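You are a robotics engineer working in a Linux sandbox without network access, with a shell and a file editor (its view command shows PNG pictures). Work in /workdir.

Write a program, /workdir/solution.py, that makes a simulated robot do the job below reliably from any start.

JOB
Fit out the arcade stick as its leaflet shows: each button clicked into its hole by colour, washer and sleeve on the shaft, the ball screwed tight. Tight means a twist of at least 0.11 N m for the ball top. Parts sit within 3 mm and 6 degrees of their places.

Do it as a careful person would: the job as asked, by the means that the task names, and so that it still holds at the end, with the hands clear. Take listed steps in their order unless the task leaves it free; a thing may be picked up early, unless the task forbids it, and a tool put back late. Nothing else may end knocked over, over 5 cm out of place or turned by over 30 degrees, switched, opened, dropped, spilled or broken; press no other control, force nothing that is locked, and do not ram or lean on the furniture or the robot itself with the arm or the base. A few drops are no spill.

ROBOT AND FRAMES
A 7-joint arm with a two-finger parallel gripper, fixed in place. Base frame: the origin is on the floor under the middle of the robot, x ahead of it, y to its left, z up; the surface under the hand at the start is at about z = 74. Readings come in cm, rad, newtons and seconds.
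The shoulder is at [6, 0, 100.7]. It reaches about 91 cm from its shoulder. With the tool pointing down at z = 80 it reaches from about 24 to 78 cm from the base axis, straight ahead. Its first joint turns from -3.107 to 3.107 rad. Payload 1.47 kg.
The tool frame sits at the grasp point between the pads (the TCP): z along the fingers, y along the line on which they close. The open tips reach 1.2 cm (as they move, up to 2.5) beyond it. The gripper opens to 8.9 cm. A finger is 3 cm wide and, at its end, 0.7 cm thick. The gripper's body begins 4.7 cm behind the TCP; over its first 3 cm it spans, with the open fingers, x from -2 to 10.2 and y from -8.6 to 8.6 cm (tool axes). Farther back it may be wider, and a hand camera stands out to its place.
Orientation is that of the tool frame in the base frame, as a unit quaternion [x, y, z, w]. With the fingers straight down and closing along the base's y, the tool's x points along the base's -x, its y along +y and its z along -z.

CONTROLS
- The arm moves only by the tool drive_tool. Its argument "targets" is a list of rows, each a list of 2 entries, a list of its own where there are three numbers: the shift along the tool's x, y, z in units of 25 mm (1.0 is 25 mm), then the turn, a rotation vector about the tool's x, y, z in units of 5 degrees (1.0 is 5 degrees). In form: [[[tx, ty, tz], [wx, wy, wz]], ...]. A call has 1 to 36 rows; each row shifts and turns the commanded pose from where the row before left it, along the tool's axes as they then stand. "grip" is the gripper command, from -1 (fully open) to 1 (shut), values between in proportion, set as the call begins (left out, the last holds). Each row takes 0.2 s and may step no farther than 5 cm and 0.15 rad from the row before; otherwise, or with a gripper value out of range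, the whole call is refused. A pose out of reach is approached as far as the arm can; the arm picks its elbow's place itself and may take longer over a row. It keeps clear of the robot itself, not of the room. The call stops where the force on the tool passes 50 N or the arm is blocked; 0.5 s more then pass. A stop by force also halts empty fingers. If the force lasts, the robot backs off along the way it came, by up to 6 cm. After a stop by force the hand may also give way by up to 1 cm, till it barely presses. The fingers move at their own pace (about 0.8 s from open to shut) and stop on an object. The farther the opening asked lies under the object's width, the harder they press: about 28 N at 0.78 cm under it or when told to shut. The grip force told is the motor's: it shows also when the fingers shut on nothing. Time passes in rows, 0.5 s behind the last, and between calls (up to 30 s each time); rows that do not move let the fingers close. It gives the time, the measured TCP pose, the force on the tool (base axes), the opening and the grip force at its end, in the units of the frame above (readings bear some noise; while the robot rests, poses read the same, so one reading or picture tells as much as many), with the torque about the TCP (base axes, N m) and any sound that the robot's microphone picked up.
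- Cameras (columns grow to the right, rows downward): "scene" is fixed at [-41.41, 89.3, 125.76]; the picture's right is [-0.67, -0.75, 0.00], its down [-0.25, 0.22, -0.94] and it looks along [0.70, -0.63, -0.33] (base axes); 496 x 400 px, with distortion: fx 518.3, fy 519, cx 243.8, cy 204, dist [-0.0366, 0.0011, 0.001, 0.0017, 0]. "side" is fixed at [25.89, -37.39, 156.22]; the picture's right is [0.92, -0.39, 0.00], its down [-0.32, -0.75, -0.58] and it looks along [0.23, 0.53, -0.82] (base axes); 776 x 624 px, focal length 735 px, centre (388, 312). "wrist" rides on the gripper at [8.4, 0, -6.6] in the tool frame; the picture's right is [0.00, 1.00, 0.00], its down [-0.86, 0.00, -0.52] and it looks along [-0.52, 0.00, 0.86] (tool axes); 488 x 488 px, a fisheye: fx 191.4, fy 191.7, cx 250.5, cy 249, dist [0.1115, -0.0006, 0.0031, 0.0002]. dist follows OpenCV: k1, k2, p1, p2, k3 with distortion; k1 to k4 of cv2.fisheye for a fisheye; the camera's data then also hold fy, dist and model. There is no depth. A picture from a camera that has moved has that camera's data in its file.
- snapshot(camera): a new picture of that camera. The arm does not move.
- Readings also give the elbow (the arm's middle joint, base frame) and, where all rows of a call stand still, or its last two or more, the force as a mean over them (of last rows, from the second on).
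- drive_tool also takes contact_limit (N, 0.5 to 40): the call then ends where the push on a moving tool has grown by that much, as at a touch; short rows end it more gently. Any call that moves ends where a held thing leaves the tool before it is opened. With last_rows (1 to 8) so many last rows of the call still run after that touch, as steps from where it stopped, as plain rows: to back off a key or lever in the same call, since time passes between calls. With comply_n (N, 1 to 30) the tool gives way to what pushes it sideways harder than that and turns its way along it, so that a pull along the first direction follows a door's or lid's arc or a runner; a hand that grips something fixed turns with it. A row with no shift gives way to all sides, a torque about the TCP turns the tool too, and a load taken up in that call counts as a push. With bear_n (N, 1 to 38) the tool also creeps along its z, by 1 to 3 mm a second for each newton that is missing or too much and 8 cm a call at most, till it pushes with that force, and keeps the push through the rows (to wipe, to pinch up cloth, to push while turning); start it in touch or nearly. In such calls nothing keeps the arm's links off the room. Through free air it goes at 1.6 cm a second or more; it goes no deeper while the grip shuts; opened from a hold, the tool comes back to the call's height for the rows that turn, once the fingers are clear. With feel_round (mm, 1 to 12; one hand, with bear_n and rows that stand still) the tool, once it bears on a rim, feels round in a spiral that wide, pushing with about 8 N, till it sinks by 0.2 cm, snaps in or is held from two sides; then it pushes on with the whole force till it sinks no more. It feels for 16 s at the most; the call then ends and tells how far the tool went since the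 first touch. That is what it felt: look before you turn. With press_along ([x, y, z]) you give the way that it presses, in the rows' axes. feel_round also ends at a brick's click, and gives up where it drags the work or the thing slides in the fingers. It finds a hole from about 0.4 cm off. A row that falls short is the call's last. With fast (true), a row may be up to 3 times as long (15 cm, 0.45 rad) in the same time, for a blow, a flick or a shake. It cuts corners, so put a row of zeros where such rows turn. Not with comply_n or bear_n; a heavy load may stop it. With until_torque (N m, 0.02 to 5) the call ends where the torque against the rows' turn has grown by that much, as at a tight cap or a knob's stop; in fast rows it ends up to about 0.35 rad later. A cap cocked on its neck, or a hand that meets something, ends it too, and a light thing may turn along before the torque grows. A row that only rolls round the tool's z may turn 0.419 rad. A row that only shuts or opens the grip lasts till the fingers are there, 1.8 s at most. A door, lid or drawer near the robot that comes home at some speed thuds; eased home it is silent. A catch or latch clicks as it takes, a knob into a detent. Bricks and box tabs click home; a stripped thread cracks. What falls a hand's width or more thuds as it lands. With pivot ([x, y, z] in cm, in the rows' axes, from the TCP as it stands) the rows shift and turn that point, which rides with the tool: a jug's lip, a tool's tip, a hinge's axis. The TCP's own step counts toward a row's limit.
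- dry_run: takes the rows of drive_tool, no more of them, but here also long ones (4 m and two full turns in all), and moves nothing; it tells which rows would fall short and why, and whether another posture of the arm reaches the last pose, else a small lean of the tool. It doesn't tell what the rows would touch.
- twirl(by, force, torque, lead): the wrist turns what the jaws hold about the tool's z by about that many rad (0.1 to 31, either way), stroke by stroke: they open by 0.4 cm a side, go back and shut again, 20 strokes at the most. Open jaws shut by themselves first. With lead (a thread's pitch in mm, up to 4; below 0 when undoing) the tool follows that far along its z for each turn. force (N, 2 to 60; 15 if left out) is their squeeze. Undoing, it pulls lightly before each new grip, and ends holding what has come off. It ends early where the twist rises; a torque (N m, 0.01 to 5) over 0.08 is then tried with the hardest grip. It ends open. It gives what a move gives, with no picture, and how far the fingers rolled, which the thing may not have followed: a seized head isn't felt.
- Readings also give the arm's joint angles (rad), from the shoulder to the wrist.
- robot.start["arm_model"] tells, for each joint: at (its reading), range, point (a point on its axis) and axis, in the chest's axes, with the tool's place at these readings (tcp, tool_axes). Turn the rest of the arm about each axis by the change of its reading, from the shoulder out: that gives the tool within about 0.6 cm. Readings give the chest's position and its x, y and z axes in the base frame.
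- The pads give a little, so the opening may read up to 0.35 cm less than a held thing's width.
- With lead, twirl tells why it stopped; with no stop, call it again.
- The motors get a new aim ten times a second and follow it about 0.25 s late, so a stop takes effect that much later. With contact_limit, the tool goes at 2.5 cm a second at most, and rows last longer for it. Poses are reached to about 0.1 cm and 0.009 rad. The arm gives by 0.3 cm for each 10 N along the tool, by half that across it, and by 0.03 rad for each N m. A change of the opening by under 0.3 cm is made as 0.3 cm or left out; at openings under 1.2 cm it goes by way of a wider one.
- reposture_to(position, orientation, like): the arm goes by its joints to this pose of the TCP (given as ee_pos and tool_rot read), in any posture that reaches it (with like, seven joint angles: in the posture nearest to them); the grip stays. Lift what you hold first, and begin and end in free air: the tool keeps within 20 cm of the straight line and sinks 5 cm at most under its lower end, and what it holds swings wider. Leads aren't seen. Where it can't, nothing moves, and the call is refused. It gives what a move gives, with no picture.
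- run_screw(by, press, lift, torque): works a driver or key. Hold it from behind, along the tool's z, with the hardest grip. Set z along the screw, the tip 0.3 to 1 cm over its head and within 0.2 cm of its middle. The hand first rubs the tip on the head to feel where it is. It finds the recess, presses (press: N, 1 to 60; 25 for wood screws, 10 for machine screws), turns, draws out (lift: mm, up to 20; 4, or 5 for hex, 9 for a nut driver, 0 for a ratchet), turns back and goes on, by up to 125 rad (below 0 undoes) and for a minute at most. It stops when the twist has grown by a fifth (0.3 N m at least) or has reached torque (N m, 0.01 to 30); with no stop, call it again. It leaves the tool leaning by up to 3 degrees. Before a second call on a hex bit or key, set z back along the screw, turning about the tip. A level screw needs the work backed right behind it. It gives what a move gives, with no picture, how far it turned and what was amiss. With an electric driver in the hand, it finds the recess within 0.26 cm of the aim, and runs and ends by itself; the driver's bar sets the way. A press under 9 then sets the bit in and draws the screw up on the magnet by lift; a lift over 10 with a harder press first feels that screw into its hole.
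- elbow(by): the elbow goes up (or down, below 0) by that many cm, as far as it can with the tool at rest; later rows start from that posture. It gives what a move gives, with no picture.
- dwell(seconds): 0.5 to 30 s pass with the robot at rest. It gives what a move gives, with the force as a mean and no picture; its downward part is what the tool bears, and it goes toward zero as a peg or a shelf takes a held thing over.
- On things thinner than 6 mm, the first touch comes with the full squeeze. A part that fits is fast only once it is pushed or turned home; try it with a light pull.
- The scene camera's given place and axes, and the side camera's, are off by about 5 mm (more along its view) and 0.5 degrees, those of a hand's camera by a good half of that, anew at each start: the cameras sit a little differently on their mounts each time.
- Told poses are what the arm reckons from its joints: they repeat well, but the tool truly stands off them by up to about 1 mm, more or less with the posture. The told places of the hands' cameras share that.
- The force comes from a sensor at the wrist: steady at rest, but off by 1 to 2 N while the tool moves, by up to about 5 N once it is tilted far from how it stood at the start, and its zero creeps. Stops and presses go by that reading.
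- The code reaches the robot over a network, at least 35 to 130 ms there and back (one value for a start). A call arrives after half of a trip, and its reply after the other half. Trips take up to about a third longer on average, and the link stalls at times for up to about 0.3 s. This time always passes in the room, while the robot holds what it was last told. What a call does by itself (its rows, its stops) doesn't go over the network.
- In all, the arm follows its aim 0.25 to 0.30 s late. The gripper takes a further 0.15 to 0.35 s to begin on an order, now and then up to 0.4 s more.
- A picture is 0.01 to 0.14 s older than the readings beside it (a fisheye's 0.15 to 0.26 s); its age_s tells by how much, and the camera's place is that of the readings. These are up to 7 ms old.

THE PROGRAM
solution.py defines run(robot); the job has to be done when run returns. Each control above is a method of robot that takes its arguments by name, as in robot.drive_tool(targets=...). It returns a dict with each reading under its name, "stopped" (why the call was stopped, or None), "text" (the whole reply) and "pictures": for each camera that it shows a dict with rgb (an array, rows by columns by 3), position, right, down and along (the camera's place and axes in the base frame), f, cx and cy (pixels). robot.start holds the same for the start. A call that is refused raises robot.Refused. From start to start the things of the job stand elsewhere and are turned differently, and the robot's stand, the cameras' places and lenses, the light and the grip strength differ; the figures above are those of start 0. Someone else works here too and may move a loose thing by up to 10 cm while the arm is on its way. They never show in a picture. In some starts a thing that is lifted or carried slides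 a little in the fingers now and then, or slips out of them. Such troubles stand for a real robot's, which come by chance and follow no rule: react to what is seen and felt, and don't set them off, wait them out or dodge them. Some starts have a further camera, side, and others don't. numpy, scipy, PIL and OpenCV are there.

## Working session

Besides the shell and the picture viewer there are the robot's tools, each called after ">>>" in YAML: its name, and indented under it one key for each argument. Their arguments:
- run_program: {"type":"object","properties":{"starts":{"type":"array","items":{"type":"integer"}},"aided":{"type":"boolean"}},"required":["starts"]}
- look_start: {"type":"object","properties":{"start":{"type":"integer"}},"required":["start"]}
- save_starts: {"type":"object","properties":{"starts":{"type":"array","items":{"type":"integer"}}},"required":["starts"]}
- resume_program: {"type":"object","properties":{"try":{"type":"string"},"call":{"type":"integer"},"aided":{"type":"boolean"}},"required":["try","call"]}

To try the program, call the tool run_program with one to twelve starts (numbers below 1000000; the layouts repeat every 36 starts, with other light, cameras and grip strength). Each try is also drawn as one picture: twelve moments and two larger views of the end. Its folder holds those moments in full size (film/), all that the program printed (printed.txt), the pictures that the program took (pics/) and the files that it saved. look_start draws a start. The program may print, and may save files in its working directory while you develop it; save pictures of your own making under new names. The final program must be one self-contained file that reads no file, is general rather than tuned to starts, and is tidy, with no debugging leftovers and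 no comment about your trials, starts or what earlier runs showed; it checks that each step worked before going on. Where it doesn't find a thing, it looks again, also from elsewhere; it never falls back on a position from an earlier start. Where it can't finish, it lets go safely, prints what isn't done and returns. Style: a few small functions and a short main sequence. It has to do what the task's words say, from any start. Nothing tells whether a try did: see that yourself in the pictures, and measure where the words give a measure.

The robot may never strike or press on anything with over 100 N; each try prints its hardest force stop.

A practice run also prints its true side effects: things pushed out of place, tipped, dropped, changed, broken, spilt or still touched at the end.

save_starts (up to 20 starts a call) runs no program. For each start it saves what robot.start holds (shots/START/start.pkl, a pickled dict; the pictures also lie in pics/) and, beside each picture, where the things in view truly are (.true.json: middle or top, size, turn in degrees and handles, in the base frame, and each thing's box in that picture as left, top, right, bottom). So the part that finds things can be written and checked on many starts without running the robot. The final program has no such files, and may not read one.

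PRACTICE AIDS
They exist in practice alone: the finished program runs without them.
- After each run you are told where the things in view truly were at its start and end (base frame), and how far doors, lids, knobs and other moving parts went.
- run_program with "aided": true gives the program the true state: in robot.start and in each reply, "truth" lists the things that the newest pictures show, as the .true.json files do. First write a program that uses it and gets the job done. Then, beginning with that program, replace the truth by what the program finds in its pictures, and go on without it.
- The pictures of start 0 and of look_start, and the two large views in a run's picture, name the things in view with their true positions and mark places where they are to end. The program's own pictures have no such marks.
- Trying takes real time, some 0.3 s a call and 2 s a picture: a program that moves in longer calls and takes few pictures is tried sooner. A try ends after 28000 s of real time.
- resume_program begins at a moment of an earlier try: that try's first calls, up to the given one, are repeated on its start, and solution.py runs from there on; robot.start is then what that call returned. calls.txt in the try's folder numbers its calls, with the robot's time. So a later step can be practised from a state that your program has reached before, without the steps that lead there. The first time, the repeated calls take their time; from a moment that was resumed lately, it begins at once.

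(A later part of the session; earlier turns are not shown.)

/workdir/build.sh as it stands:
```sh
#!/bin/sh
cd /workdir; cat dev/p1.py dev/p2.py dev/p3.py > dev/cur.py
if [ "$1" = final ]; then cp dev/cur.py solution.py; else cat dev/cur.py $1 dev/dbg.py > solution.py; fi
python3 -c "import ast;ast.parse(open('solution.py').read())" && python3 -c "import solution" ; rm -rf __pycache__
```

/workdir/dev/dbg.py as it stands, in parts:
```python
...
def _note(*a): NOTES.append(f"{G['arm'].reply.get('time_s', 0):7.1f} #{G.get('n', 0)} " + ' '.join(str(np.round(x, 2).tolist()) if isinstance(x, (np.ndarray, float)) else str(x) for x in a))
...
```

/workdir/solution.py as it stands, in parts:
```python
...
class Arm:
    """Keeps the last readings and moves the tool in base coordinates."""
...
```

>>> run_program:
  starts: [60,61,62,63,64,65,66,67,68,70,71,105]

```text
start 60: the program ran to its end; ended at 737 s after 423 calls; force stops 0; side effects: none; picture: runs/031_start60/film.png
truly, at the start (base frame, cm): arcade stick case middle [29.7, 54.3, 78.7], turned -44.0 degrees; dust washer middle [12.2, 71.6, 75.3], turned -45.0 degrees; shaft sleeve middle [16.1, 79.7, 75.6], turned 32.0 degrees; red arcade button middle [50.7, 31.7, 75.8], turned -49.0 degrees; yellow arcade button middle [36.6, 28.5, 75.8], turned -49.0 degrees; green arcade button middle [45.9, 27.5, 75.8], turned -49.0 degrees; blue arcade button middle [51.1, 41.1, 75.8], turned -49.0 degrees; blue arcade button middle [41.1, 23.3, 75.8], turned -49.0 degrees; green arcade button middle [46.3, 36.9, 75.8], turned -49.0 degrees; red arcade button middle [41.4, 32.7, 75.8], turned -49.0 degrees; yellow arcade button middle [55.6, 35.9, 75.8], turned -49.0 degrees; small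 white button middle [3.1, 62.5, 75.8], turned -45.0 degrees; ball top middle [7.5, 66.9, 76.0], turned -45.0 degrees; button tray middle [46.1, 32.2, 74.5], turned -49.0 degrees
truly, at the end (base frame, cm): arcade stick case middle [29.7, 54.3, 78.7], turned -44.0 degrees; dust washer middle [22.9, 60.5, 79.9], turned -55.0 degrees; shaft sleeve middle [22.9, 60.4, 81.2], turned -51.0 degrees; red arcade button middle [29.9, 55.6, 79.3], turned -18.0 degrees; yellow arcade button middle [35.8, 45.3, 79.3], turned -38.0 degrees; green arcade button middle [30.8, 51.0, 79.3], turned -19.0 degrees; blue arcade button middle [38.6, 48.1, 79.3], turned -38.0 degrees; blue arcade button middle [27.1, 52.7, 79.3], turned -16.0 degrees; green arcade button middle [36.3, 51.2, 79.3], turned -35.0 degrees; red arcade button middle [33.5, 48.4, 79.3], turned -34.0 degrees; yellow arcade button middle [33.6, 53.9, 79.3], turned -20.0 degrees; small white button middle [33.5, 60.7, 79.3], turned -75.0 degrees; ball top middle [22.9, 60.4, 84.1], turned 178.0 degrees; lever tray middle [9.9, 69.3, 74.6], turned -45.0 degrees; leaflet middle [53.2, 72.3, 87.3], turned -49.0 degrees; duster middle [24.6, 89.3, 76.1], its own corners [[25.0, 84.4, 74.1], [33.3, 85.4, 74.1], [24.6, 82.1, 74.1], [26.8, 96.6, 74.1]], 18% lying open
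The arcade stick is fitted out.

start 61: the program ran to its end; ended at 1044 s after 634 calls; force stops 0; side effects: none; picture: runs/031_start61/film.png
truly, at the start (base frame, cm): arcade stick case middle [50.0, 14.6, 78.7], turned -91.0 degrees; dust washer middle [49.2, 37.0, 75.3], turned -90.0 degrees; shaft sleeve middle [55.5, 33.1, 75.6], turned -132.0 degrees; red arcade button middle [49.3, -18.9, 75.8], turned -93.0 degrees; yellow arcade button middle [36.9, -11.3, 75.8], turned -93.0 degrees; green arcade button middle [42.9, -18.5, 75.8], turned -93.0 degrees; blue arcade button middle [56.1, -12.5, 75.8], turned -93.0 degrees; blue arcade button middle [36.5, -18.1, 75.8], turned -93.0 degrees; green arcade button middle [49.7, -12.1, 75.8], turned -93.0 degrees; red arcade button middle [43.3, -11.7, 75.8], turned -93.0 degrees; yellow arcade button middle [55.7, -19.3, 75.8], turned -93.0 degrees; small white button middle [36.4, 37.0, 75.8], turned -90.0 degrees; ball top middle [42.6, 37.0, 76.0], turned -90.0 degrees; lever tray middle [46.0, 37.0, 74.6], turned -90.0 degrees
truly, at the end (base frame, cm): arcade stick case middle [50.0, 14.6, 78.7], turned -91.0 degrees; dust washer middle [49.7, 23.9, 79.9], turned -102.0 degrees; shaft sleeve middle [49.7, 23.8, 81.2], turned -160.0 degrees; red arcade button middle [51.0, 15.4, 79.3], turned -49.0 degrees; yellow arcade button middle [47.7, 4.1, 79.3], turned -28.0 degrees; green arcade button middle [48.4, 11.7, 79.3], turned -52.0 degrees; blue arcade button middle [47.0, 15.5, 79.3], turned -47.0 degrees; blue arcade button middle [51.7, 4.0, 79.3], turned -54.0 degrees; green arcade button middle [52.3, 7.8, 79.3], turned -69.0 degrees; red arcade button middle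 [48.3, 7.9, 79.3], turned -65.0 degrees; yellow arcade button middle [52.4, 11.6, 79.3], turned -55.0 degrees; small white button middle [57.2, 16.3, 79.3], turned -122.0 degrees; ball top middle [49.7, 23.8, 84.1], turned -83.0 degrees; lever tray middle [46.0, 37.0, 74.6], turned -90.0 degrees; leaflet middle [76.9, 7.7, 87.3], turned -104.0 degrees; duster middle [70.5, 40.8, 76.1], its own corners [[67.3, 37.1, 74.1], [74.0, 31.9, 74.1], [65.4, 35.6, 74.1], [77.3, 44.4, 74.1]], 18% lying open
Trying again: the blue button was missed.
Trying again: the part slipped out.
Trying again: the yellow button was missed.
The arcade stick is fitted out.

start 62: the program ran to its end; ended at 766 s after 443 calls; force stops 0; side effects: none; picture: runs/031_start62/film.png
truly, at the start (base frame, cm): arcade stick case middle [49.6, 14.5, 78.7], turned -90.0 degrees; dust washer middle [49.2, 37.0, 75.3], turned -90.0 degrees; shaft sleeve middle [56.6, 40.8, 75.6], turned -23.0 degrees; red arcade button middle [49.6, -19.4, 75.8], turned -87.0 degrees; yellow arcade button middle [36.5, -13.2, 75.8], turned -87.0 degrees; green arcade button middle [43.2, -19.7, 75.8], turned -87.0 degrees; blue arcade button middle [55.6, -12.3, 75.8], turned -87.0 degrees; blue arcade button middle [36.8, -20.0, 75.8], turned -87.0 degrees; green arcade button middle [49.2, -12.6, 75.8], turned -87.0 degrees; red arcade button middle [42.8, -12.9, 75.8], turned -87.0 degrees; yellow arcade button middle [56.0, -19.1, 75.8], turned -87.0 degrees; small white button middle [36.4, 37.0, 75.8], turned -90.0 degrees; ball top middle [42.6, 37.0, 76.0], turned -90.0 degrees; button tray middle [46.2, -16.1, 74.5], turned -87.0 degrees; battery cell middle [56.3, -34.4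, 74.9], turned -90.0 degrees; battery cell middle [60.3, -34.4, 74.9], turned -90.0 degrees
truly, at the end (base frame, cm): arcade stick case middle [49.5, 14.5, 78.7], turned -90.0 degrees; dust washer middle [49.1, 23.7, 79.9], turned -87.0 degrees; shaft sleeve middle [49.1, 23.7, 81.2], turned -54.0 degrees; red arcade button middle [50.5, 15.3, 79.3], turned -47.0 degrees; yellow arcade button middle [47.4, 3.9, 79.3], turned -58.0 degrees; green arcade button middle [48.0, 11.5, 79.3], turned -53.0 degrees; blue arcade button middle [51.4, 3.9, 79.3], turned -67.0 degrees; blue arcade button middle [46.5, 15.3, 79.3], turned -35.0 degrees; green arcade button middle [52.0, 7.7, 79.3], turned -61.0 degrees; red arcade button middle [48.0, 7.7, 79.3], turned -60.0 degrees; yellow arcade button middle [52.0, 11.5, 79.3], turned -50.0 degrees; small white button middle [56.7, 16.3, 79.3], turned -123.0 degrees; ball top middle [49.1, 23.7, 84.1], turned 131.0 degrees; lever tray middle [46.0, 37.0, 74.6], turned -90.0 degrees; duster middle [70.5, 40.8, 76.1], its own corners [[67.3, 37.1, 74.1], [74.0, 31.9, 74.1], [65.4, 35.6, 74.1], [77.3, 44.4, 74.1]], 18% lying open; leaflet middle [79.0, 6.9, 87.3], turned -95.0 degrees
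The arcade stick is fitted out.

start 63: the program ran to its end; ended at 722 s after 423 calls; force stops 0; side effects: none; picture: runs/031_start63/film.png
truly, at the start (base frame, cm): arcade stick case middle [55.9, 28.3, 78.7], turned -98.0 degrees; dust washer middle [54.2, 52.0, 75.3], turned -90.0 degrees; shaft sleeve middle [63.1, 54.5, 75.6], turned -28.0 degrees; red arcade button middle [56.3, -4.2, 75.8], turned -92.0 degrees; yellow arcade button middle [43.8, 3.1, 75.8], turned -92.0 degrees; green arcade button middle [49.9, -4.0, 75.8], turned -92.0 degrees; blue arcade button middle [63.0, 2.4, 75.8], turned -92.0 degrees; blue arcade button middle [43.5, -3.7, 75.8], turned -92.0 degrees; green arcade button middle [56.6, 2.6, 75.8], turned -92.0 degrees; red arcade button middle [50.2, 2.8, 75.8], turned -92.0 degrees; yellow arcade button middle [62.7, -4.4, 75.8], turned -92.0 degrees; small white button middle [41.4, 52.0, 75.8], turned -90.0 degrees; ball top middle [47.6, 52.0, 76.0], turned -90.0 degrees; button tray middle [53.2, -0.7, 74.5], turned -92.0 degrees
truly, at the end (base frame, cm): arcade stick case middle [55.9, 28.3, 78.7], turned -98.0 degrees; dust washer middle [56.9, 37.5, 79.9], turned -100.0 degrees; shaft sleeve middle [56.9, 37.5, 81.2], turned -70.0 degrees; red arcade button middle [53.3, 21.8, 79.3], turned -63.0 degrees; yellow arcade button middle [52.2, 18.2, 79.3], turned -84.0 degrees; green arcade button middle [53.9, 25.6, 79.3], turned -57.0 degrees; blue arcade button middle [56.1, 17.6, 79.3], turned -76.0 degrees; blue arcade button middle [53.1, 29.6, 79.3], turned -63.0 degrees; green arcade button middle [57.3, 21.3, 79.3], turned -72.0 degrees; red arcade button middle [57.0,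 29.0, 79.3], turned -65.0 degrees; yellow arcade button middle [57.9, 25.0, 79.3], turned -63.0 degrees; small white button middle [63.3, 29.1, 79.3], turned -118.0 degrees; ball top middle [56.9, 37.5, 84.1], turned 134.0 degrees; lever tray middle [51.0, 52.0, 74.6], turned -90.0 degrees; leaflet middle [86.3, 24.0, 87.3], turned -89.0 degrees; duster middle [75.5, 55.8, 76.1], its own corners [[72.3, 52.1, 74.1], [79.0, 46.9, 74.1], [70.4, 50.6, 74.1], [82.3, 59.4, 74.1]], 18% lying open
The arcade stick is fitted out.

start 64: the program ran to its end; ended at 781 s after 455 calls; force stops 0; side effects: none; picture: runs/031_start64/film.png
truly, at the start (base frame, cm): arcade stick case middle [37.5, 57.4, 78.7], turned -46.0 degrees; dust washer middle [19.2, 71.6, 75.3], turned -45.0 degrees; shaft sleeve middle [25.7, 74.7, 75.6], turned 121.0 degrees; red arcade button middle [56.9, 33.4, 75.8], turned -51.0 degrees; yellow arcade button middle [42.7, 30.6, 75.8], turned -51.0 degrees; green arcade button middle [51.9, 29.3, 75.8], turned -51.0 degrees; blue arcade button middle [57.6, 42.7, 75.8], turned -51.0 degrees; blue arcade button middle [46.9, 25.3, 75.8], turned -51.0 degrees; green arcade button middle [52.6, 38.7, 75.8], turned -51.0 degrees; red arcade button middle [47.6, 34.6, 75.8], turned -51.0 degrees; yellow arcade button middle [61.8, 37.4, 75.8], turned -51.0 degrees; small white button middle [10.2, 62.5, 75.8], turned -45.0 degrees; ball top middle [14.6, 66.9, 76.0], turned -45.0 degrees
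truly, at the end (base frame, cm): arcade stick case middle [37.5, 57.4, 78.7], turned -46.0 degrees; dust washer middle [30.8, 63.7, 79.9], turned -55.0 degrees; shaft sleeve middle [30.7, 63.7, 81.2], turned 116.0 degrees; red arcade button middle [37.6, 58.6, 79.3], turned -23.0 degrees; yellow arcade button middle [43.3, 48.2, 79.3], turned -42.0 degrees; green arcade button middle [38.4, 54.1, 79.3], turned -27.0 degrees; blue arcade button middle [46.2, 51.0, 79.3], turned -36.0 degrees; blue arcade button middle [34.8, 55.9, 79.3], turned -22.0 degrees; green arcade button middle [43.9, 54.2, 79.3], turned -32.0 degrees; red arcade button middle [41.1, 51.4, 79.3], turned -38.0 degrees; yellow arcade button middle [41.3, 56.9, 79.3], turned -28.0 degrees; small white button middle [41.4, 63.7, 79.3], turned -129.0 degrees; ball top middle [30.8, 63.7, 84.1], turned -53.0 degrees; lever tray middle [17.0, 69.3, 74.6], turned -45.0 degrees; duster middle [31.7, 89.3, 76.1], its own corners [[32.0, 84.4, 74.1], [40.4, 85.4, 74.1], [31.7, 82.1, 74.1], [33.9, 96.6, 74.1]], 18% lying open; leaflet middle [67.0, 63.2, 87.3], turned -40.0 degrees
Trying again: the red button is not there at a closer look.
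The arcade stick is fitted out.

start 65: the program ran to its end; ended at 761 s after 423 calls; force stops 0; side effects: none; picture: runs/031_start65/film.png
truly, at the start (base frame, cm): arcade stick case middle [30.8, 54.8, 78.7], turned -35.0 degrees; dust washer middle [12.2, 71.6, 75.3], turned -45.0 degrees; shaft sleeve middle [11.7, 76.7, 75.6], turned -25.0 degrees; red arcade button middle [51.1, 32.7, 75.8], turned -46.0 degrees; yellow arcade button middle [37.2, 28.6, 75.8], turned -46.0 degrees; green arcade button middle [46.6, 28.2, 75.8], turned -46.0 degrees; blue arcade button middle [51.0, 42.1, 75.8], turned -46.0 degrees; blue arcade button middle [42.0, 23.8, 75.8], turned -46.0 degrees; green arcade button middle [46.4, 37.6, 75.8], turned -46.0 degrees; red arcade button middle [41.8, 33.1, 75.8], turned -46.0 degrees; yellow arcade button middle [55.7, 37.2, 75.8], turned -46.0 degrees; small white button middle [3.1, 62.5, 75.8], turned -45.0 degrees; ball top middle [7.5, 66.9, 76.0], turned -45.0 degrees; button tray middle [46.5, 32.9, 74.5], turned -46.0 degrees; lever tray middle [9.9, 69.3, 74.6], turned -45.0 degrees
truly, at the end (base frame, cm): arcade stick case middle [30.8, 54.8, 78.7], turned -35.0 degrees; dust washer middle [23.0, 59.8, 79.9], turned -55.0 degrees; shaft sleeve middle [23.1, 59.7, 81.2], turned -113.0 degrees; red arcade button middle [30.7, 56.0, 79.3], turned -18.0 degrees; yellow arcade button middle [38.2, 46.8, 79.3], turned -30.0 degrees; green arcade button middle [32.3, 51.7, 79.3], turned -21.0 degrees; blue arcade button middle [40.5, 50.1, 79.3], turned -30.0 degrees; blue arcade button middle [28.4, 52.8, 79.3], turned -13.0 degrees; green arcade button middle [37.7, 52.8,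 79.3], turned -27.0 degrees; red arcade button middle [35.4, 49.5, 79.3], turned -25.0 degrees; yellow arcade button middle [34.6, 55.0, 79.3], turned -22.0 degrees; small white button middle [33.5, 61.7, 79.3], turned -74.0 degrees; ball top middle [23.0, 59.7, 84.1], turned 177.0 degrees; lever tray middle [9.9, 69.3, 74.6], turned -45.0 degrees; leaflet middle [56.3, 65.5, 87.3], turned -40.0 degrees; duster middle [24.6, 89.3, 76.1], its own corners [[25.0, 84.4, 74.1], [33.3, 85.4, 74.1], [24.6, 82.1, 74.1], [26.8, 96.6, 74.1]], 18% lying open
The arcade stick is fitted out.

start 66: the program ran to its end; ended at 853 s after 505 calls; force stops 0; side effects: none; picture: runs/031_start66/film.png
truly, at the start (base frame, cm): arcade stick case middle [35.8, 47.8, 78.7], turned -41.0 degrees; dust washer middle [19.2, 64.5, 75.3], turned -45.0 degrees; shaft sleeve middle [27.9, 67.5, 75.6], turned 106.0 degrees; red arcade button middle [58.8, 25.4, 75.8], turned -41.0 degrees; yellow arcade button middle [45.3, 20.1, 75.8], turned -41.0 degrees; green arcade button middle [54.6, 20.5, 75.8], turned -41.0 degrees; blue arcade button middle [57.8, 34.6, 75.8], turned -41.0 degrees; blue arcade button middle [50.4, 15.6, 75.8], turned -41.0 degrees; green arcade button middle [53.6, 29.8, 75.8], turned -41.0 degrees; red arcade button middle [49.5, 24.9, 75.8], turned -41.0 degrees; yellow arcade button middle [63.0, 30.2, 75.8], turned -41.0 degrees; small white button middle [10.2, 55.4, 75.8], turned -45.0 degrees; ball top middle [14.6, 59.8, 76.0], turned -45.0 degrees; button tray middle [54.1, 25.1, 74.5], turned -41.0 degrees
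truly, at the end (base frame, cm): arcade stick case middle [30.1, 42.5, 78.7], turned -34.0 degrees; dust washer middle [22.2, 47.3, 79.9], turned -52.0 degrees; shaft sleeve middle [22.2, 47.3, 81.2], turned 56.0 degrees; red arcade button middle [34.8, 37.3, 79.3], turned -14.0 degrees; yellow arcade button middle [37.6, 34.7, 79.3], turned -20.0 degrees; green arcade button middle [31.7, 39.5, 79.3], turned -3.0 degrees; blue arcade button middle [39.9, 38.0, 79.3], turned -26.0 degrees; blue arcade button middle [27.7, 40.4, 79.3], turned -23.0 degrees; green arcade button middle [37.1, 40.7, 79.3], turned -17.0 degrees; red arcade button middle [30.0, 43.8, 79.3], turned -6.0 degrees; yellow arcade button middle [33.9, 42.8, 79.3], turned -9.0 degrees; small white button middle [32.6, 49.5, 79.3], turned -70.0 degrees; ball top middle [22.2, 47.3, 84.1], turned -164.0 degrees; lever tray middle [17.0, 62.2, 74.6], turned -45.0 degrees; duster middle [31.7, 82.2, 76.1], its own corners [[32.0, 77.4, 74.1], [40.4, 78.4, 74.1], [31.7, 75.0, 74.1], [33.9, 89.6, 74.1]], 18% lying open
Trying again: the part slipped out.
The arcade stick is fitted out.

start 67: the program ran to its end; ended at 803 s after 446 calls; force stops 0; side effects: none; picture: runs/031_start67/film.png
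truly, at the start (base frame, cm): arcade stick case middle [24.1, 56.9, 78.7], turned -40.0 degrees; dust washer middle [5.1, 71.6, 75.3], turned -45.0 degrees; shaft sleeve middle [9.3, 75.8, 75.6], turned -45.0 degrees; red arcade button middle [46.2, 33.1, 75.8], turned -39.0 degrees; yellow arcade button middle [32.8, 27.5, 75.8], turned -39.0 degrees; green arcade button middle [42.1, 28.1, 75.8], turned -39.0 degrees; blue arcade button middle [44.9, 42.4, 75.8], turned -39.0 degrees; blue arcade button middle [38.1, 23.2, 75.8], turned -39.0 degrees; green arcade button middle [40.9, 37.4, 75.8], turned -39.0 degrees; red arcade button middle [36.9, 32.4, 75.8], turned -39.0 degrees; yellow arcade button middle [50.2, 38.1, 75.8], turned -39.0 degrees; small white button middle [-4.0, 62.5, 75.8], turned -45.0 degrees; ball top middle [0.4, 66.9, 76.0], turned -45.0 degrees; button tray middle [41.5, 32.8, 74.5], turned -39.0 degrees; battery cell middle [60.6, 26.1, 74.9], turned -45.0 degrees; battery cell middle [63.4, 28.9, 74.9], turned -45.0 degrees
truly, at the end (base frame, cm): arcade stick case middle [24.1, 56.9, 78.7], turned -40.0 degrees; dust washer middle [16.8, 62.5, 79.9], turned -54.0 degrees; shaft sleeve middle [16.8, 62.5, 81.2], turned -144.0 degrees; red arcade button middle [24.1, 58.2, 79.3], turned -7.0 degrees; yellow arcade button middle [30.7, 48.4, 79.3], turned -23.0 degrees; green arcade button middle [25.3, 53.7, 79.3], turned -10.0 degrees; blue arcade button middle [33.3, 51.4, 79.3], turned -23.0 degrees; blue arcade button middle [21.5, 55.1, 79.3], turned 0.0 degrees; green arcade button middle [30.8, 54.3, 79.3], turned -20.0 degrees; red arcade button middle [28.2, 51.3, 79.3], turned -19.0 degrees; yellow arcade button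 middle [27.9, 56.8, 79.3], turned -12.0 degrees; small white button middle [27.3, 63.5, 79.3], turned -69.0 degrees; ball top middle [16.8, 62.5, 84.1], turned 177.0 degrees; lever tray middle [2.8, 69.3, 74.6], turned -45.0 degrees; leaflet middle [44.8, 71.0, 87.3], turned -40.0 degrees; duster middle [17.5, 89.3, 76.1], its own corners [[17.9, 84.4, 74.1], [26.3, 85.4, 74.1], [17.6, 82.1, 74.1], [19.8, 96.6, 74.1]], 18% lying open
The arcade stick is fitted out.

start 68: the program ran to its end; ended at 777 s after 440 calls; force stops 0; side effects: none; picture: runs/031_start68/film.png
truly, at the start (base frame, cm): arcade stick case middle [30.1, 54.6, 78.7], turned -35.0 degrees; dust washer middle [12.2, 71.6, 75.3], turned -45.0 degrees; shaft sleeve middle [13.4, 78.8, 75.6], turned 76.0 degrees; red arcade button middle [51.9, 32.3, 75.8], turned -40.0 degrees; yellow arcade button middle [38.4, 26.9, 75.8], turned -40.0 degrees; green arcade button middle [47.8, 27.4, 75.8], turned -40.0 degrees; blue arcade button middle [50.9, 41.5, 75.8], turned -40.0 degrees; blue arcade button middle [43.6, 22.5, 75.8], turned -40.0 degrees; green arcade button middle [46.7, 36.7, 75.8], turned -40.0 degrees; red arcade button middle [42.6, 31.8, 75.8], turned -40.0 degrees; yellow arcade button middle [56.1, 37.1, 75.8], turned -40.0 degrees; small white button middle [3.1, 62.5, 75.8], turned -45.0 degrees; ball top middle [7.5, 66.9, 76.0], turned -45.0 degrees; button tray middle [47.2, 32.0, 74.5], turned -40.0 degrees; battery cell middle [67.7, 26.1, 74.9], turned -45.0 degrees
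truly, at the end (base frame, cm): arcade stick case middle [30.1, 54.6, 78.7], turned -35.0 degrees; dust washer middle [22.3, 59.5, 79.9], turned -55.0 degrees; shaft sleeve middle [22.3, 59.6, 81.2], turned 146.0 degrees; red arcade button middle [30.0, 55.8, 79.3], turned -1.0 degrees; yellow arcade button middle [37.5, 46.7, 79.3], turned -23.0 degrees; green arcade button middle [31.6, 51.5, 79.3], turned -13.0 degrees; blue arcade button middle [39.8, 50.0, 79.3], turned -29.0 degrees; blue arcade button middle [27.7, 52.6, 79.3], turned -5.0 degrees; green arcade button middle [37.0, 52.6, 79.3], turned -25.0 degrees; red arcade button middle [34.7, 49.4, 79.3], turned -20.0 degrees; yellow arcade button middle [33.9, 54.8, 79.3], turned -24.0 degrees; small white button middle [32.7, 61.5, 79.3], turned -73.0 degrees; ball top middle [22.3, 59.5, 84.1], turned -63.0 degrees; lever tray middle [9.9, 69.3, 74.6], turned -45.0 degrees; leaflet middle [55.2, 70.5, 87.3], turned -50.0 degrees; duster middle [24.6, 89.3, 76.1], its own corners [[25.0, 84.4, 74.1], [33.3, 85.4, 74.1], [24.6, 82.1, 74.1], [26.8, 96.6, 74.1]], 18% lying open
The arcade stick is fitted out.

start 70: the program ran to its end; ended at 818 s after 450 calls; force stops 0; side effects: none; picture: runs/031_start70/film.png
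truly, at the start (base frame, cm): arcade stick case middle [29.0, 56.4, 78.7], turned -43.0 degrees; dust washer middle [12.2, 71.6, 75.3], turned -45.0 degrees; shaft sleeve middle [15.9, 79.0, 75.6], turned 26.0 degrees; red arcade button middle [53.6, 32.3, 75.8], turned -38.0 degrees; yellow arcade button middle [40.3, 26.4, 75.8], turned -38.0 degrees; green arcade button middle [49.6, 27.3, 75.8], turned -38.0 degrees; blue arcade button middle [52.1, 41.6, 75.8], turned -38.0 degrees; blue arcade button middle [45.7, 22.2, 75.8], turned -38.0 degrees; green arcade button middle [48.2, 36.5, 75.8], turned -38.0 degrees; red arcade button middle [44.3, 31.5, 75.8], turned -38.0 degrees; yellow arcade button middle [57.5, 37.4, 75.8], turned -38.0 degrees; small white button middle [3.1, 62.5, 75.8], turned -45.0 degrees; ball top middle [7.5, 66.9, 76.0], turned -45.0 degrees; lever tray middle [9.9, 69.3, 74.6], turned -45.0 degrees
truly, at the end (base frame, cm): arcade stick case middle [29.0, 56.4, 78.7], turned -43.0 degrees; dust washer middle [22.0, 62.4, 79.9], turned -54.0 degrees; shaft sleeve middle [22.0, 62.4, 81.2], turned 26.0 degrees; red arcade button middle [29.1, 57.6, 79.3], turned -1.0 degrees; yellow arcade button middle [35.2, 47.5, 79.3], turned -18.0 degrees; green arcade button middle [30.1, 53.1, 79.3], turned -5.0 degrees; blue arcade button middle [37.9, 50.4, 79.3], turned -18.0 degrees; blue arcade button middle [26.3, 54.7, 79.3], turned 2.0 degrees; green arcade button middle [35.6, 53.4, 79.3], turned -23.0 degrees; red arcade button middle [32.8, 50.5, 79.3], turned -16.0 degrees; yellow arcade button middle [32.8, 56.0, 79.3], turned -8.0 degrees; small white button middle [32.6, 62.8, 79.3], turned -73.0 degrees; ball top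 middle [22.0, 62.4, 84.1], turned -67.0 degrees; lever tray middle [9.9, 69.3, 74.6], turned -45.0 degrees; duster middle [24.6, 89.3, 76.1], its own corners [[25.0, 84.4, 74.1], [33.3, 85.4, 74.1], [24.6, 82.1, 74.1], [26.8, 96.6, 74.1]], 18% lying open; leaflet middle [59.8, 65.7, 87.3], turned -54.0 degrees
Trying again: the blue button is not there at a closer look.
The arcade stick is fitted out.

start 71: the program ran to its end; ended at 729 s after 423 calls; force stops 0; side effects: none; picture: runs/031_start71/film.png
truly, at the start (base frame, cm): arcade stick case middle [24.1, 57.0, 78.7], turned -46.0 degrees; dust washer middle [5.1, 71.6, 75.3], turned -45.0 degrees; shaft sleeve middle [14.4, 74.7, 75.6], turned -90.0 degrees; red arcade button middle [44.4, 32.5, 75.8], turned -42.0 degrees; yellow arcade button middle [30.8, 27.5, 75.8], turned -42.0 degrees; green arcade button middle [40.1, 27.7, 75.8], turned -42.0 degrees; blue arcade button middle [43.5, 41.8, 75.8], turned -42.0 degrees; blue arcade button middle [35.9, 23.0, 75.8], turned -42.0 degrees; green arcade button middle [39.3, 37.0, 75.8], turned -42.0 degrees; red arcade button middle [35.0, 32.3, 75.8], turned -42.0 degrees; yellow arcade button middle [48.6, 37.3, 75.8], turned -42.0 degrees; small white button middle [-4.0, 62.5, 75.8], turned -45.0 degrees; ball top middle [0.4, 66.9, 76.0], turned -45.0 degrees; button tray middle [39.7, 32.4, 74.5], turned -42.0 degrees; leaflet middle [48.8, 67.5, 87.3], turned -37.0 degrees; battery cell middle [60.6, 26.1, 74.9], turned -45.0 degrees
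truly, at the end (base frame, cm): arcade stick case middle [24.1, 57.0, 78.7], turned -46.0 degrees; dust washer middle [17.4, 63.2, 79.9], turned -56.0 degrees; shaft sleeve middle [17.4, 63.3, 81.2], turned 174.0 degrees; red arcade button middle [24.2, 58.2, 79.3], turned -12.0 degrees; yellow arcade button middle [29.9, 47.8, 79.3], turned -23.0 degrees; green arcade button middle [25.0, 53.7, 79.3], turned -13.0 degrees; blue arcade button middle [32.8, 50.6, 79.3], turned -24.0 degrees; blue arcade button middle [21.4, 55.4, 79.3], turned -5.0 degrees; green arcade button middle [30.5, 53.7, 79.3], turned -20.0 degrees; red arcade button middle [27.7, 51.0, 79.3], turned -20.0 degrees; yellow arcade button middle [27.9, 56.5, 79.3], turned -18.0 degrees; small white button middle [28.0, 63.3, 79.3], turned -76.0 degrees; ball top middle [17.4, 63.3, 84.1], turned 145.0 degrees; lever tray middle [2.8, 69.3, 74.6], turned -45.0 degrees; leaflet middle [48.8, 67.5, 87.3], turned -37.0 degrees; duster middle [17.5, 89.3, 76.1], its own corners [[17.9, 84.4, 74.1], [26.3, 85.4, 74.1], [17.6, 82.1, 74.1], [19.8, 96.6, 74.1]], 18% lying open
The arcade stick is fitted out.

start 105: the program ran to its end; ended at 782 s after 455 calls; force stops 0; side effects: none; picture: runs/031_start105/film.png
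truly, at the start (base frame, cm): arcade stick case middle [27.4, 60.6, 78.7], turned -49.0 degrees; dust washer middle [8.6, 75.1, 75.3], turned -45.0 degrees; shaft sleeve middle [15.3, 80.8, 75.6], turned -109.0 degrees; red arcade button middle [46.3, 36.9, 75.8], turned -51.0 degrees; yellow arcade button middle [32.0, 34.2, 75.8], turned -51.0 degrees; green arcade button middle [41.3, 32.9, 75.8], turned -51.0 degrees; blue arcade button middle [47.0, 46.2, 75.8], turned -51.0 degrees; blue arcade button middle [36.3, 28.9, 75.8], turned -51.0 degrees; green arcade button middle [42.0, 42.2, 75.8], turned -51.0 degrees; red arcade button middle [37.0, 38.2, 75.8], turned -51.0 degrees; yellow arcade button middle [51.3, 40.9, 75.8], turned -51.0 degrees; small white button middle [-0.4, 66.0, 75.8], turned -45.0 degrees; ball top middle [4.0, 70.4, 76.0], turned -45.0 degrees; button tray middle [41.6, 37.5, 74.5], turned -51.0 degrees; battery cell middle [64.1, 29.6, 74.9], turned -45.0 degrees
truly, at the end (base frame, cm): arcade stick case middle [27.3, 60.6, 78.7], turned -49.0 degrees; dust washer middle [21.0, 67.3, 79.9], turned -61.0 degrees; shaft sleeve middle [21.1, 67.3, 81.2], turned -95.0 degrees; red arcade button middle [27.6, 61.8, 79.3], turned -15.0 degrees; yellow arcade button middle [32.6, 51.1, 79.3], turned -40.0 degrees; green arcade button middle [28.1, 57.2, 79.3], turned -26.0 degrees; blue arcade button middle [35.6, 53.7, 79.3], turned -41.0 degrees; blue arcade button middle [24.5, 59.2, 79.3], turned -23.0 degrees; green arcade button middle [33.6, 57.0, 79.3], turned -39.0 degrees; red arcade button middle [30.6, 54.4, 79.3], turned -37.0 degrees; yellow arcade button middle [31.1, 59.8, 79.3], turned -26.0 degrees; small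 white button middle [31.6, 66.6, 79.3], turned -44.0 degrees; ball top middle [21.0, 67.3, 84.1], turned 114.0 degrees; lever tray middle [6.4, 72.8, 74.6], turned -45.0 degrees; duster middle [21.1, 92.8, 76.1], its own corners [[21.4, 88.0, 74.1], [29.8, 89.0, 74.1], [21.1, 85.6, 74.1], [23.3, 100.2, 74.1]], 18% lying open; leaflet middle [51.9, 75.8, 87.3], turned -42.0 degrees
Trying again: the red button is not there at a closer look.
The arcade stick is fitted out.
```

View /workdir/runs/031_start66/film.png

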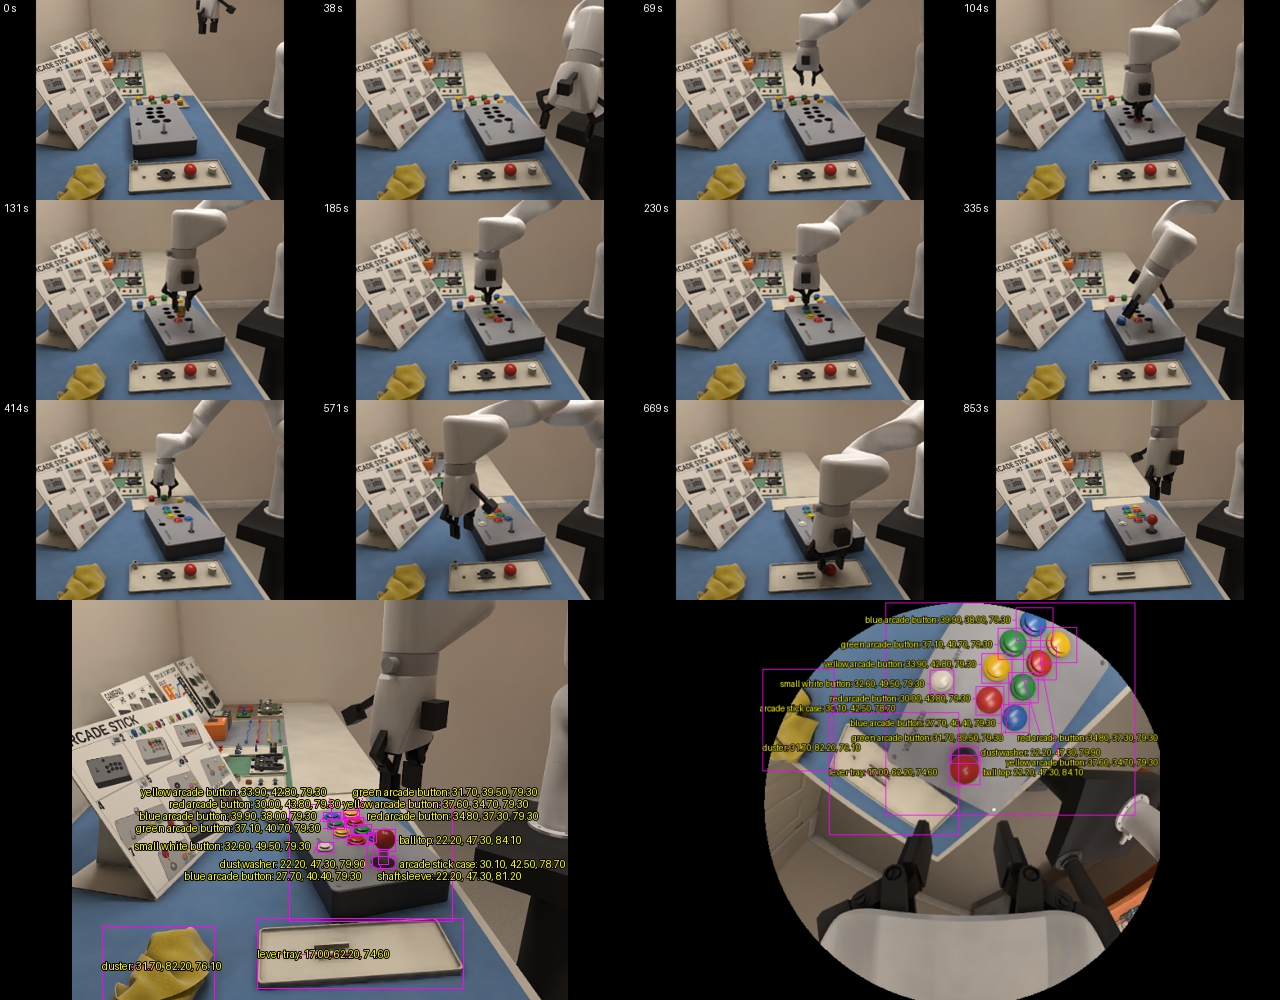

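View /workdir/runs/031_start61/film.png

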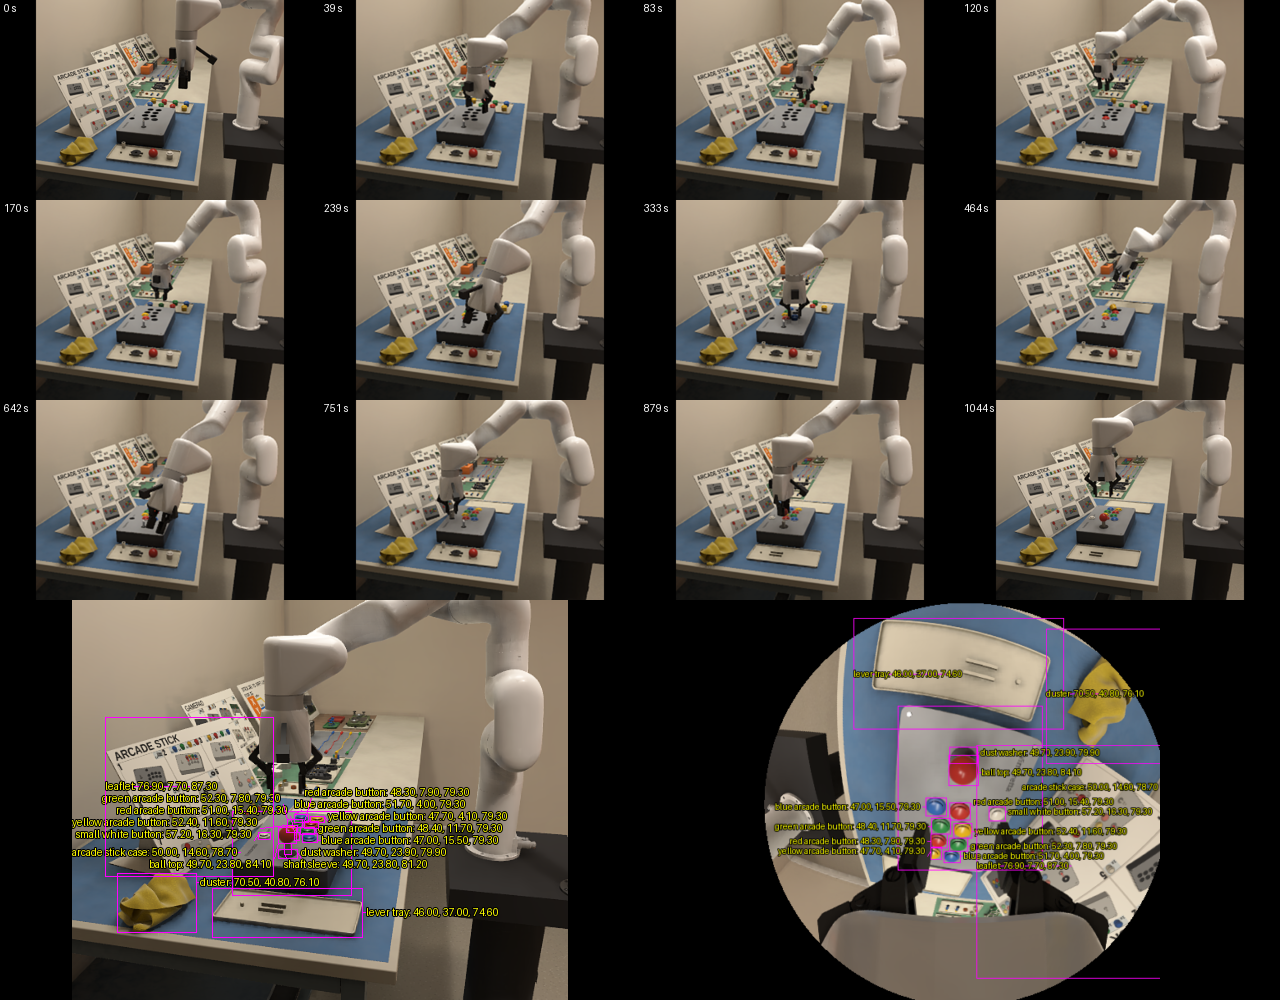

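```bash
cd /workdir && for s in 030_start55 031_start61 031_start66; do echo == $s; awk '{print $1,$2,$4}' runs/$s/calls.txt | awk 'NR>1{d=$2-p; if(d>14) print "gap",$0,d} {p=$2}' | head -12; done; ls runs/030_start55/pics | wc -l; ls runs/030_start55/pics | sed -n 7,16p; cat runs/030_start55/pics/$(ls runs/030_start55/pics | grep json | sed -n 10p) | head -c 600
```

```text
== 030_start55
gap 584 916.4 twirl 68.2
gap 585 980.4 twirl 64
gap 586 1004.4 twirl 24
== 031_start61
gap 627 950.9 twirl 67.8
gap 628 1015.6 twirl 64.7
gap 629 1038.8 twirl 23.2
== 031_start66
gap 498 760.5 twirl 67
gap 499 824.4 twirl 63.9
gap 500 848.8 twirl 24.4
208
002_wrist.json
002_wrist.png
007_wrist.json
007_wrist.png
010_wrist.json
010_wrist.png
014_wrist.json
014_wrist.png
017_wrist.json
017_wrist.png
{"position": [46.47, 44.4, 101.16], "right": [0.7385, -0.6742, 0.0006], "down": [-0.6713, -0.7352, 0.0932], "along": [-0.0624, -0.0692, -0.9957], "f": 191.4, "cx": 250.5, "cy": 249.0, "fy": 191.7, "dist": [0.1115, -0.0006, 0.0031, 0.0002], "model": "fisheye", "age_s": 0.206}
```

```bash
cd /workdir && cat > tmp/t63.py <<'E'
import sys,glob,cv2,numpy as np,os
rows=[]
for run,t0,t1 in (('030_start55',425,500),('031_start61',520,600),('031_start66',240,310)):
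    T={int(l.split()[0]):float(l.split()[1]) for l in open(f'runs/{run}/calls.txt')}
    ims=[]
    for f in sorted(glob.glob(f'runs/{run}/pics/*_wrist.png')):
        n=int(os.path.basename(f)[:3])
        if t0<=T.get(n,0)<=t1:
            im=cv2.resize(cv2.imread(f)[:400,44:444],(200,200),interpolation=cv2.INTER_AREA)
            cv2.putText(im,f'{n} {T[n]:.0f}',(2,14),0,.5,(255,255,255),1); ims.append(im)
    print(run,len(ims))
    ims=(ims+[0*ims[0]]*14)[:14]
    rows+= [np.hstack(ims[:7]),np.hstack(ims[7:])]
cv2.imwrite('tmp/o.png',np.vstack(rows))
E
python3 tmp/t63.py
```

```text
030_start55 8
031_start61 18
031_start66 6
```

View /workdir/tmp/o.png

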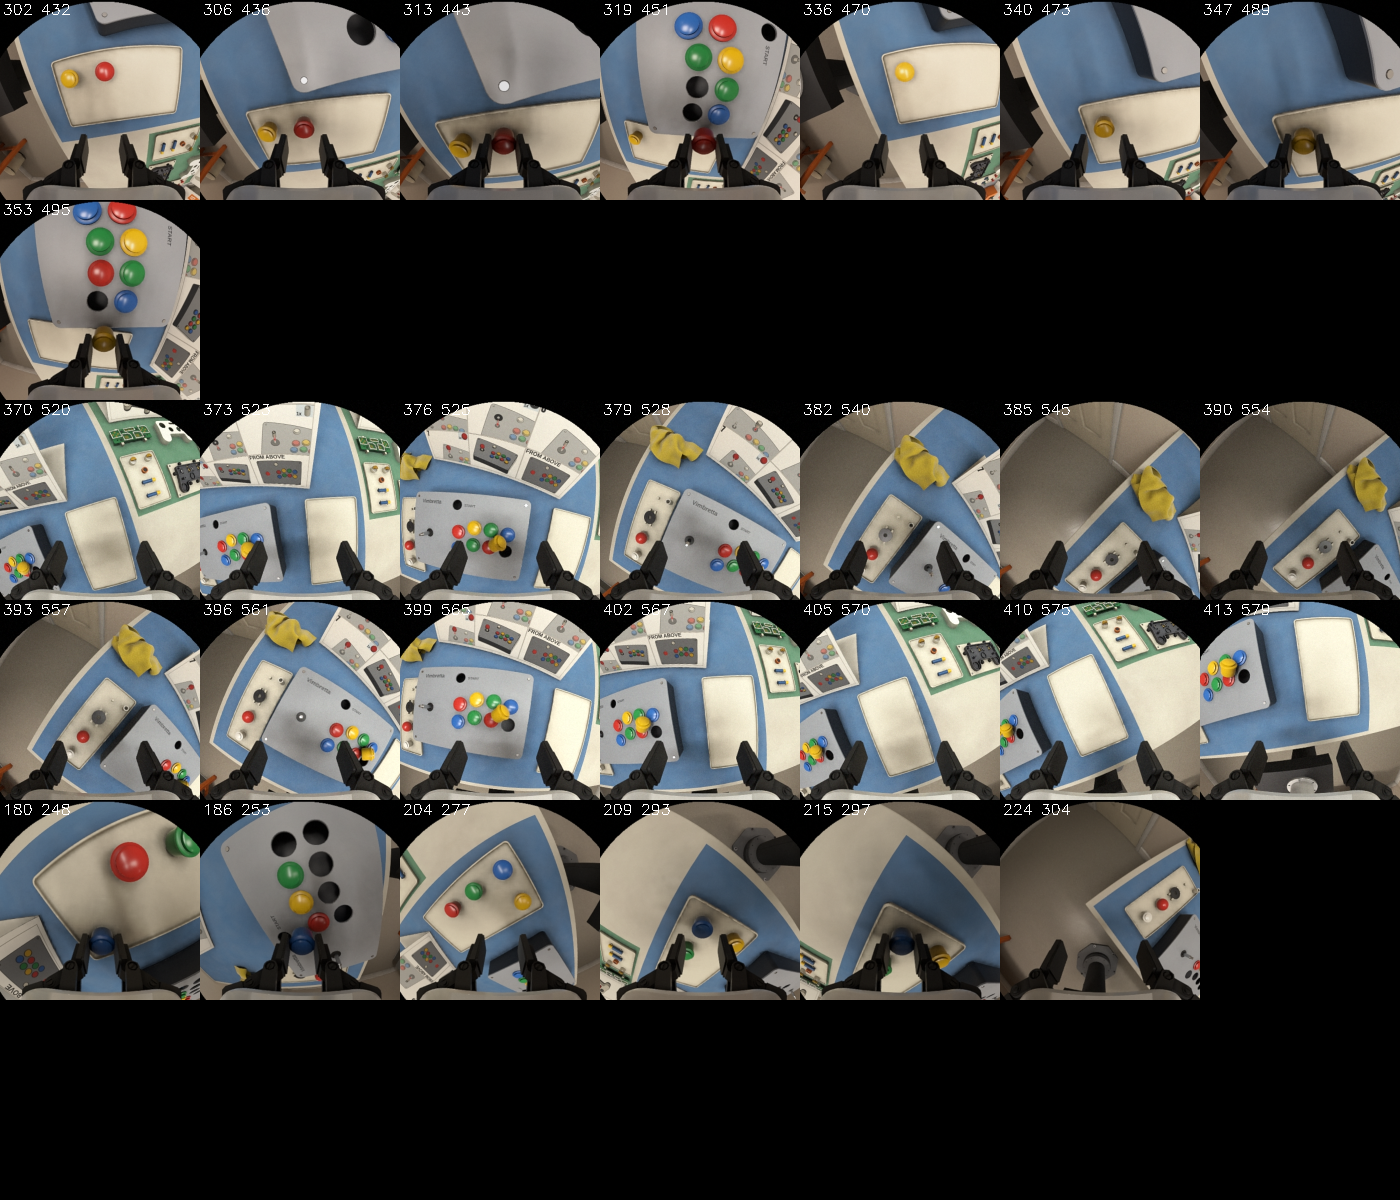

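```bash
cd /workdir && cp solution.py tmp/final_v1.py && cat > dev/e10.py <<'E'

_drive0 = Arm.drive
def _drive(self, rows, **options):
    p0, o0 = self.p.copy(), self.opening
    r = _drive0(self, rows, **options)
    if self.held: _note('      held drive', len(rows), options, p0, '->', self.p, 'open', o0, self.opening, 'F', self.reply['wrist_force'])
    return r
Arm.drive = _drive
E
./build.sh dev/e10.py
```

```text
(no output)
```

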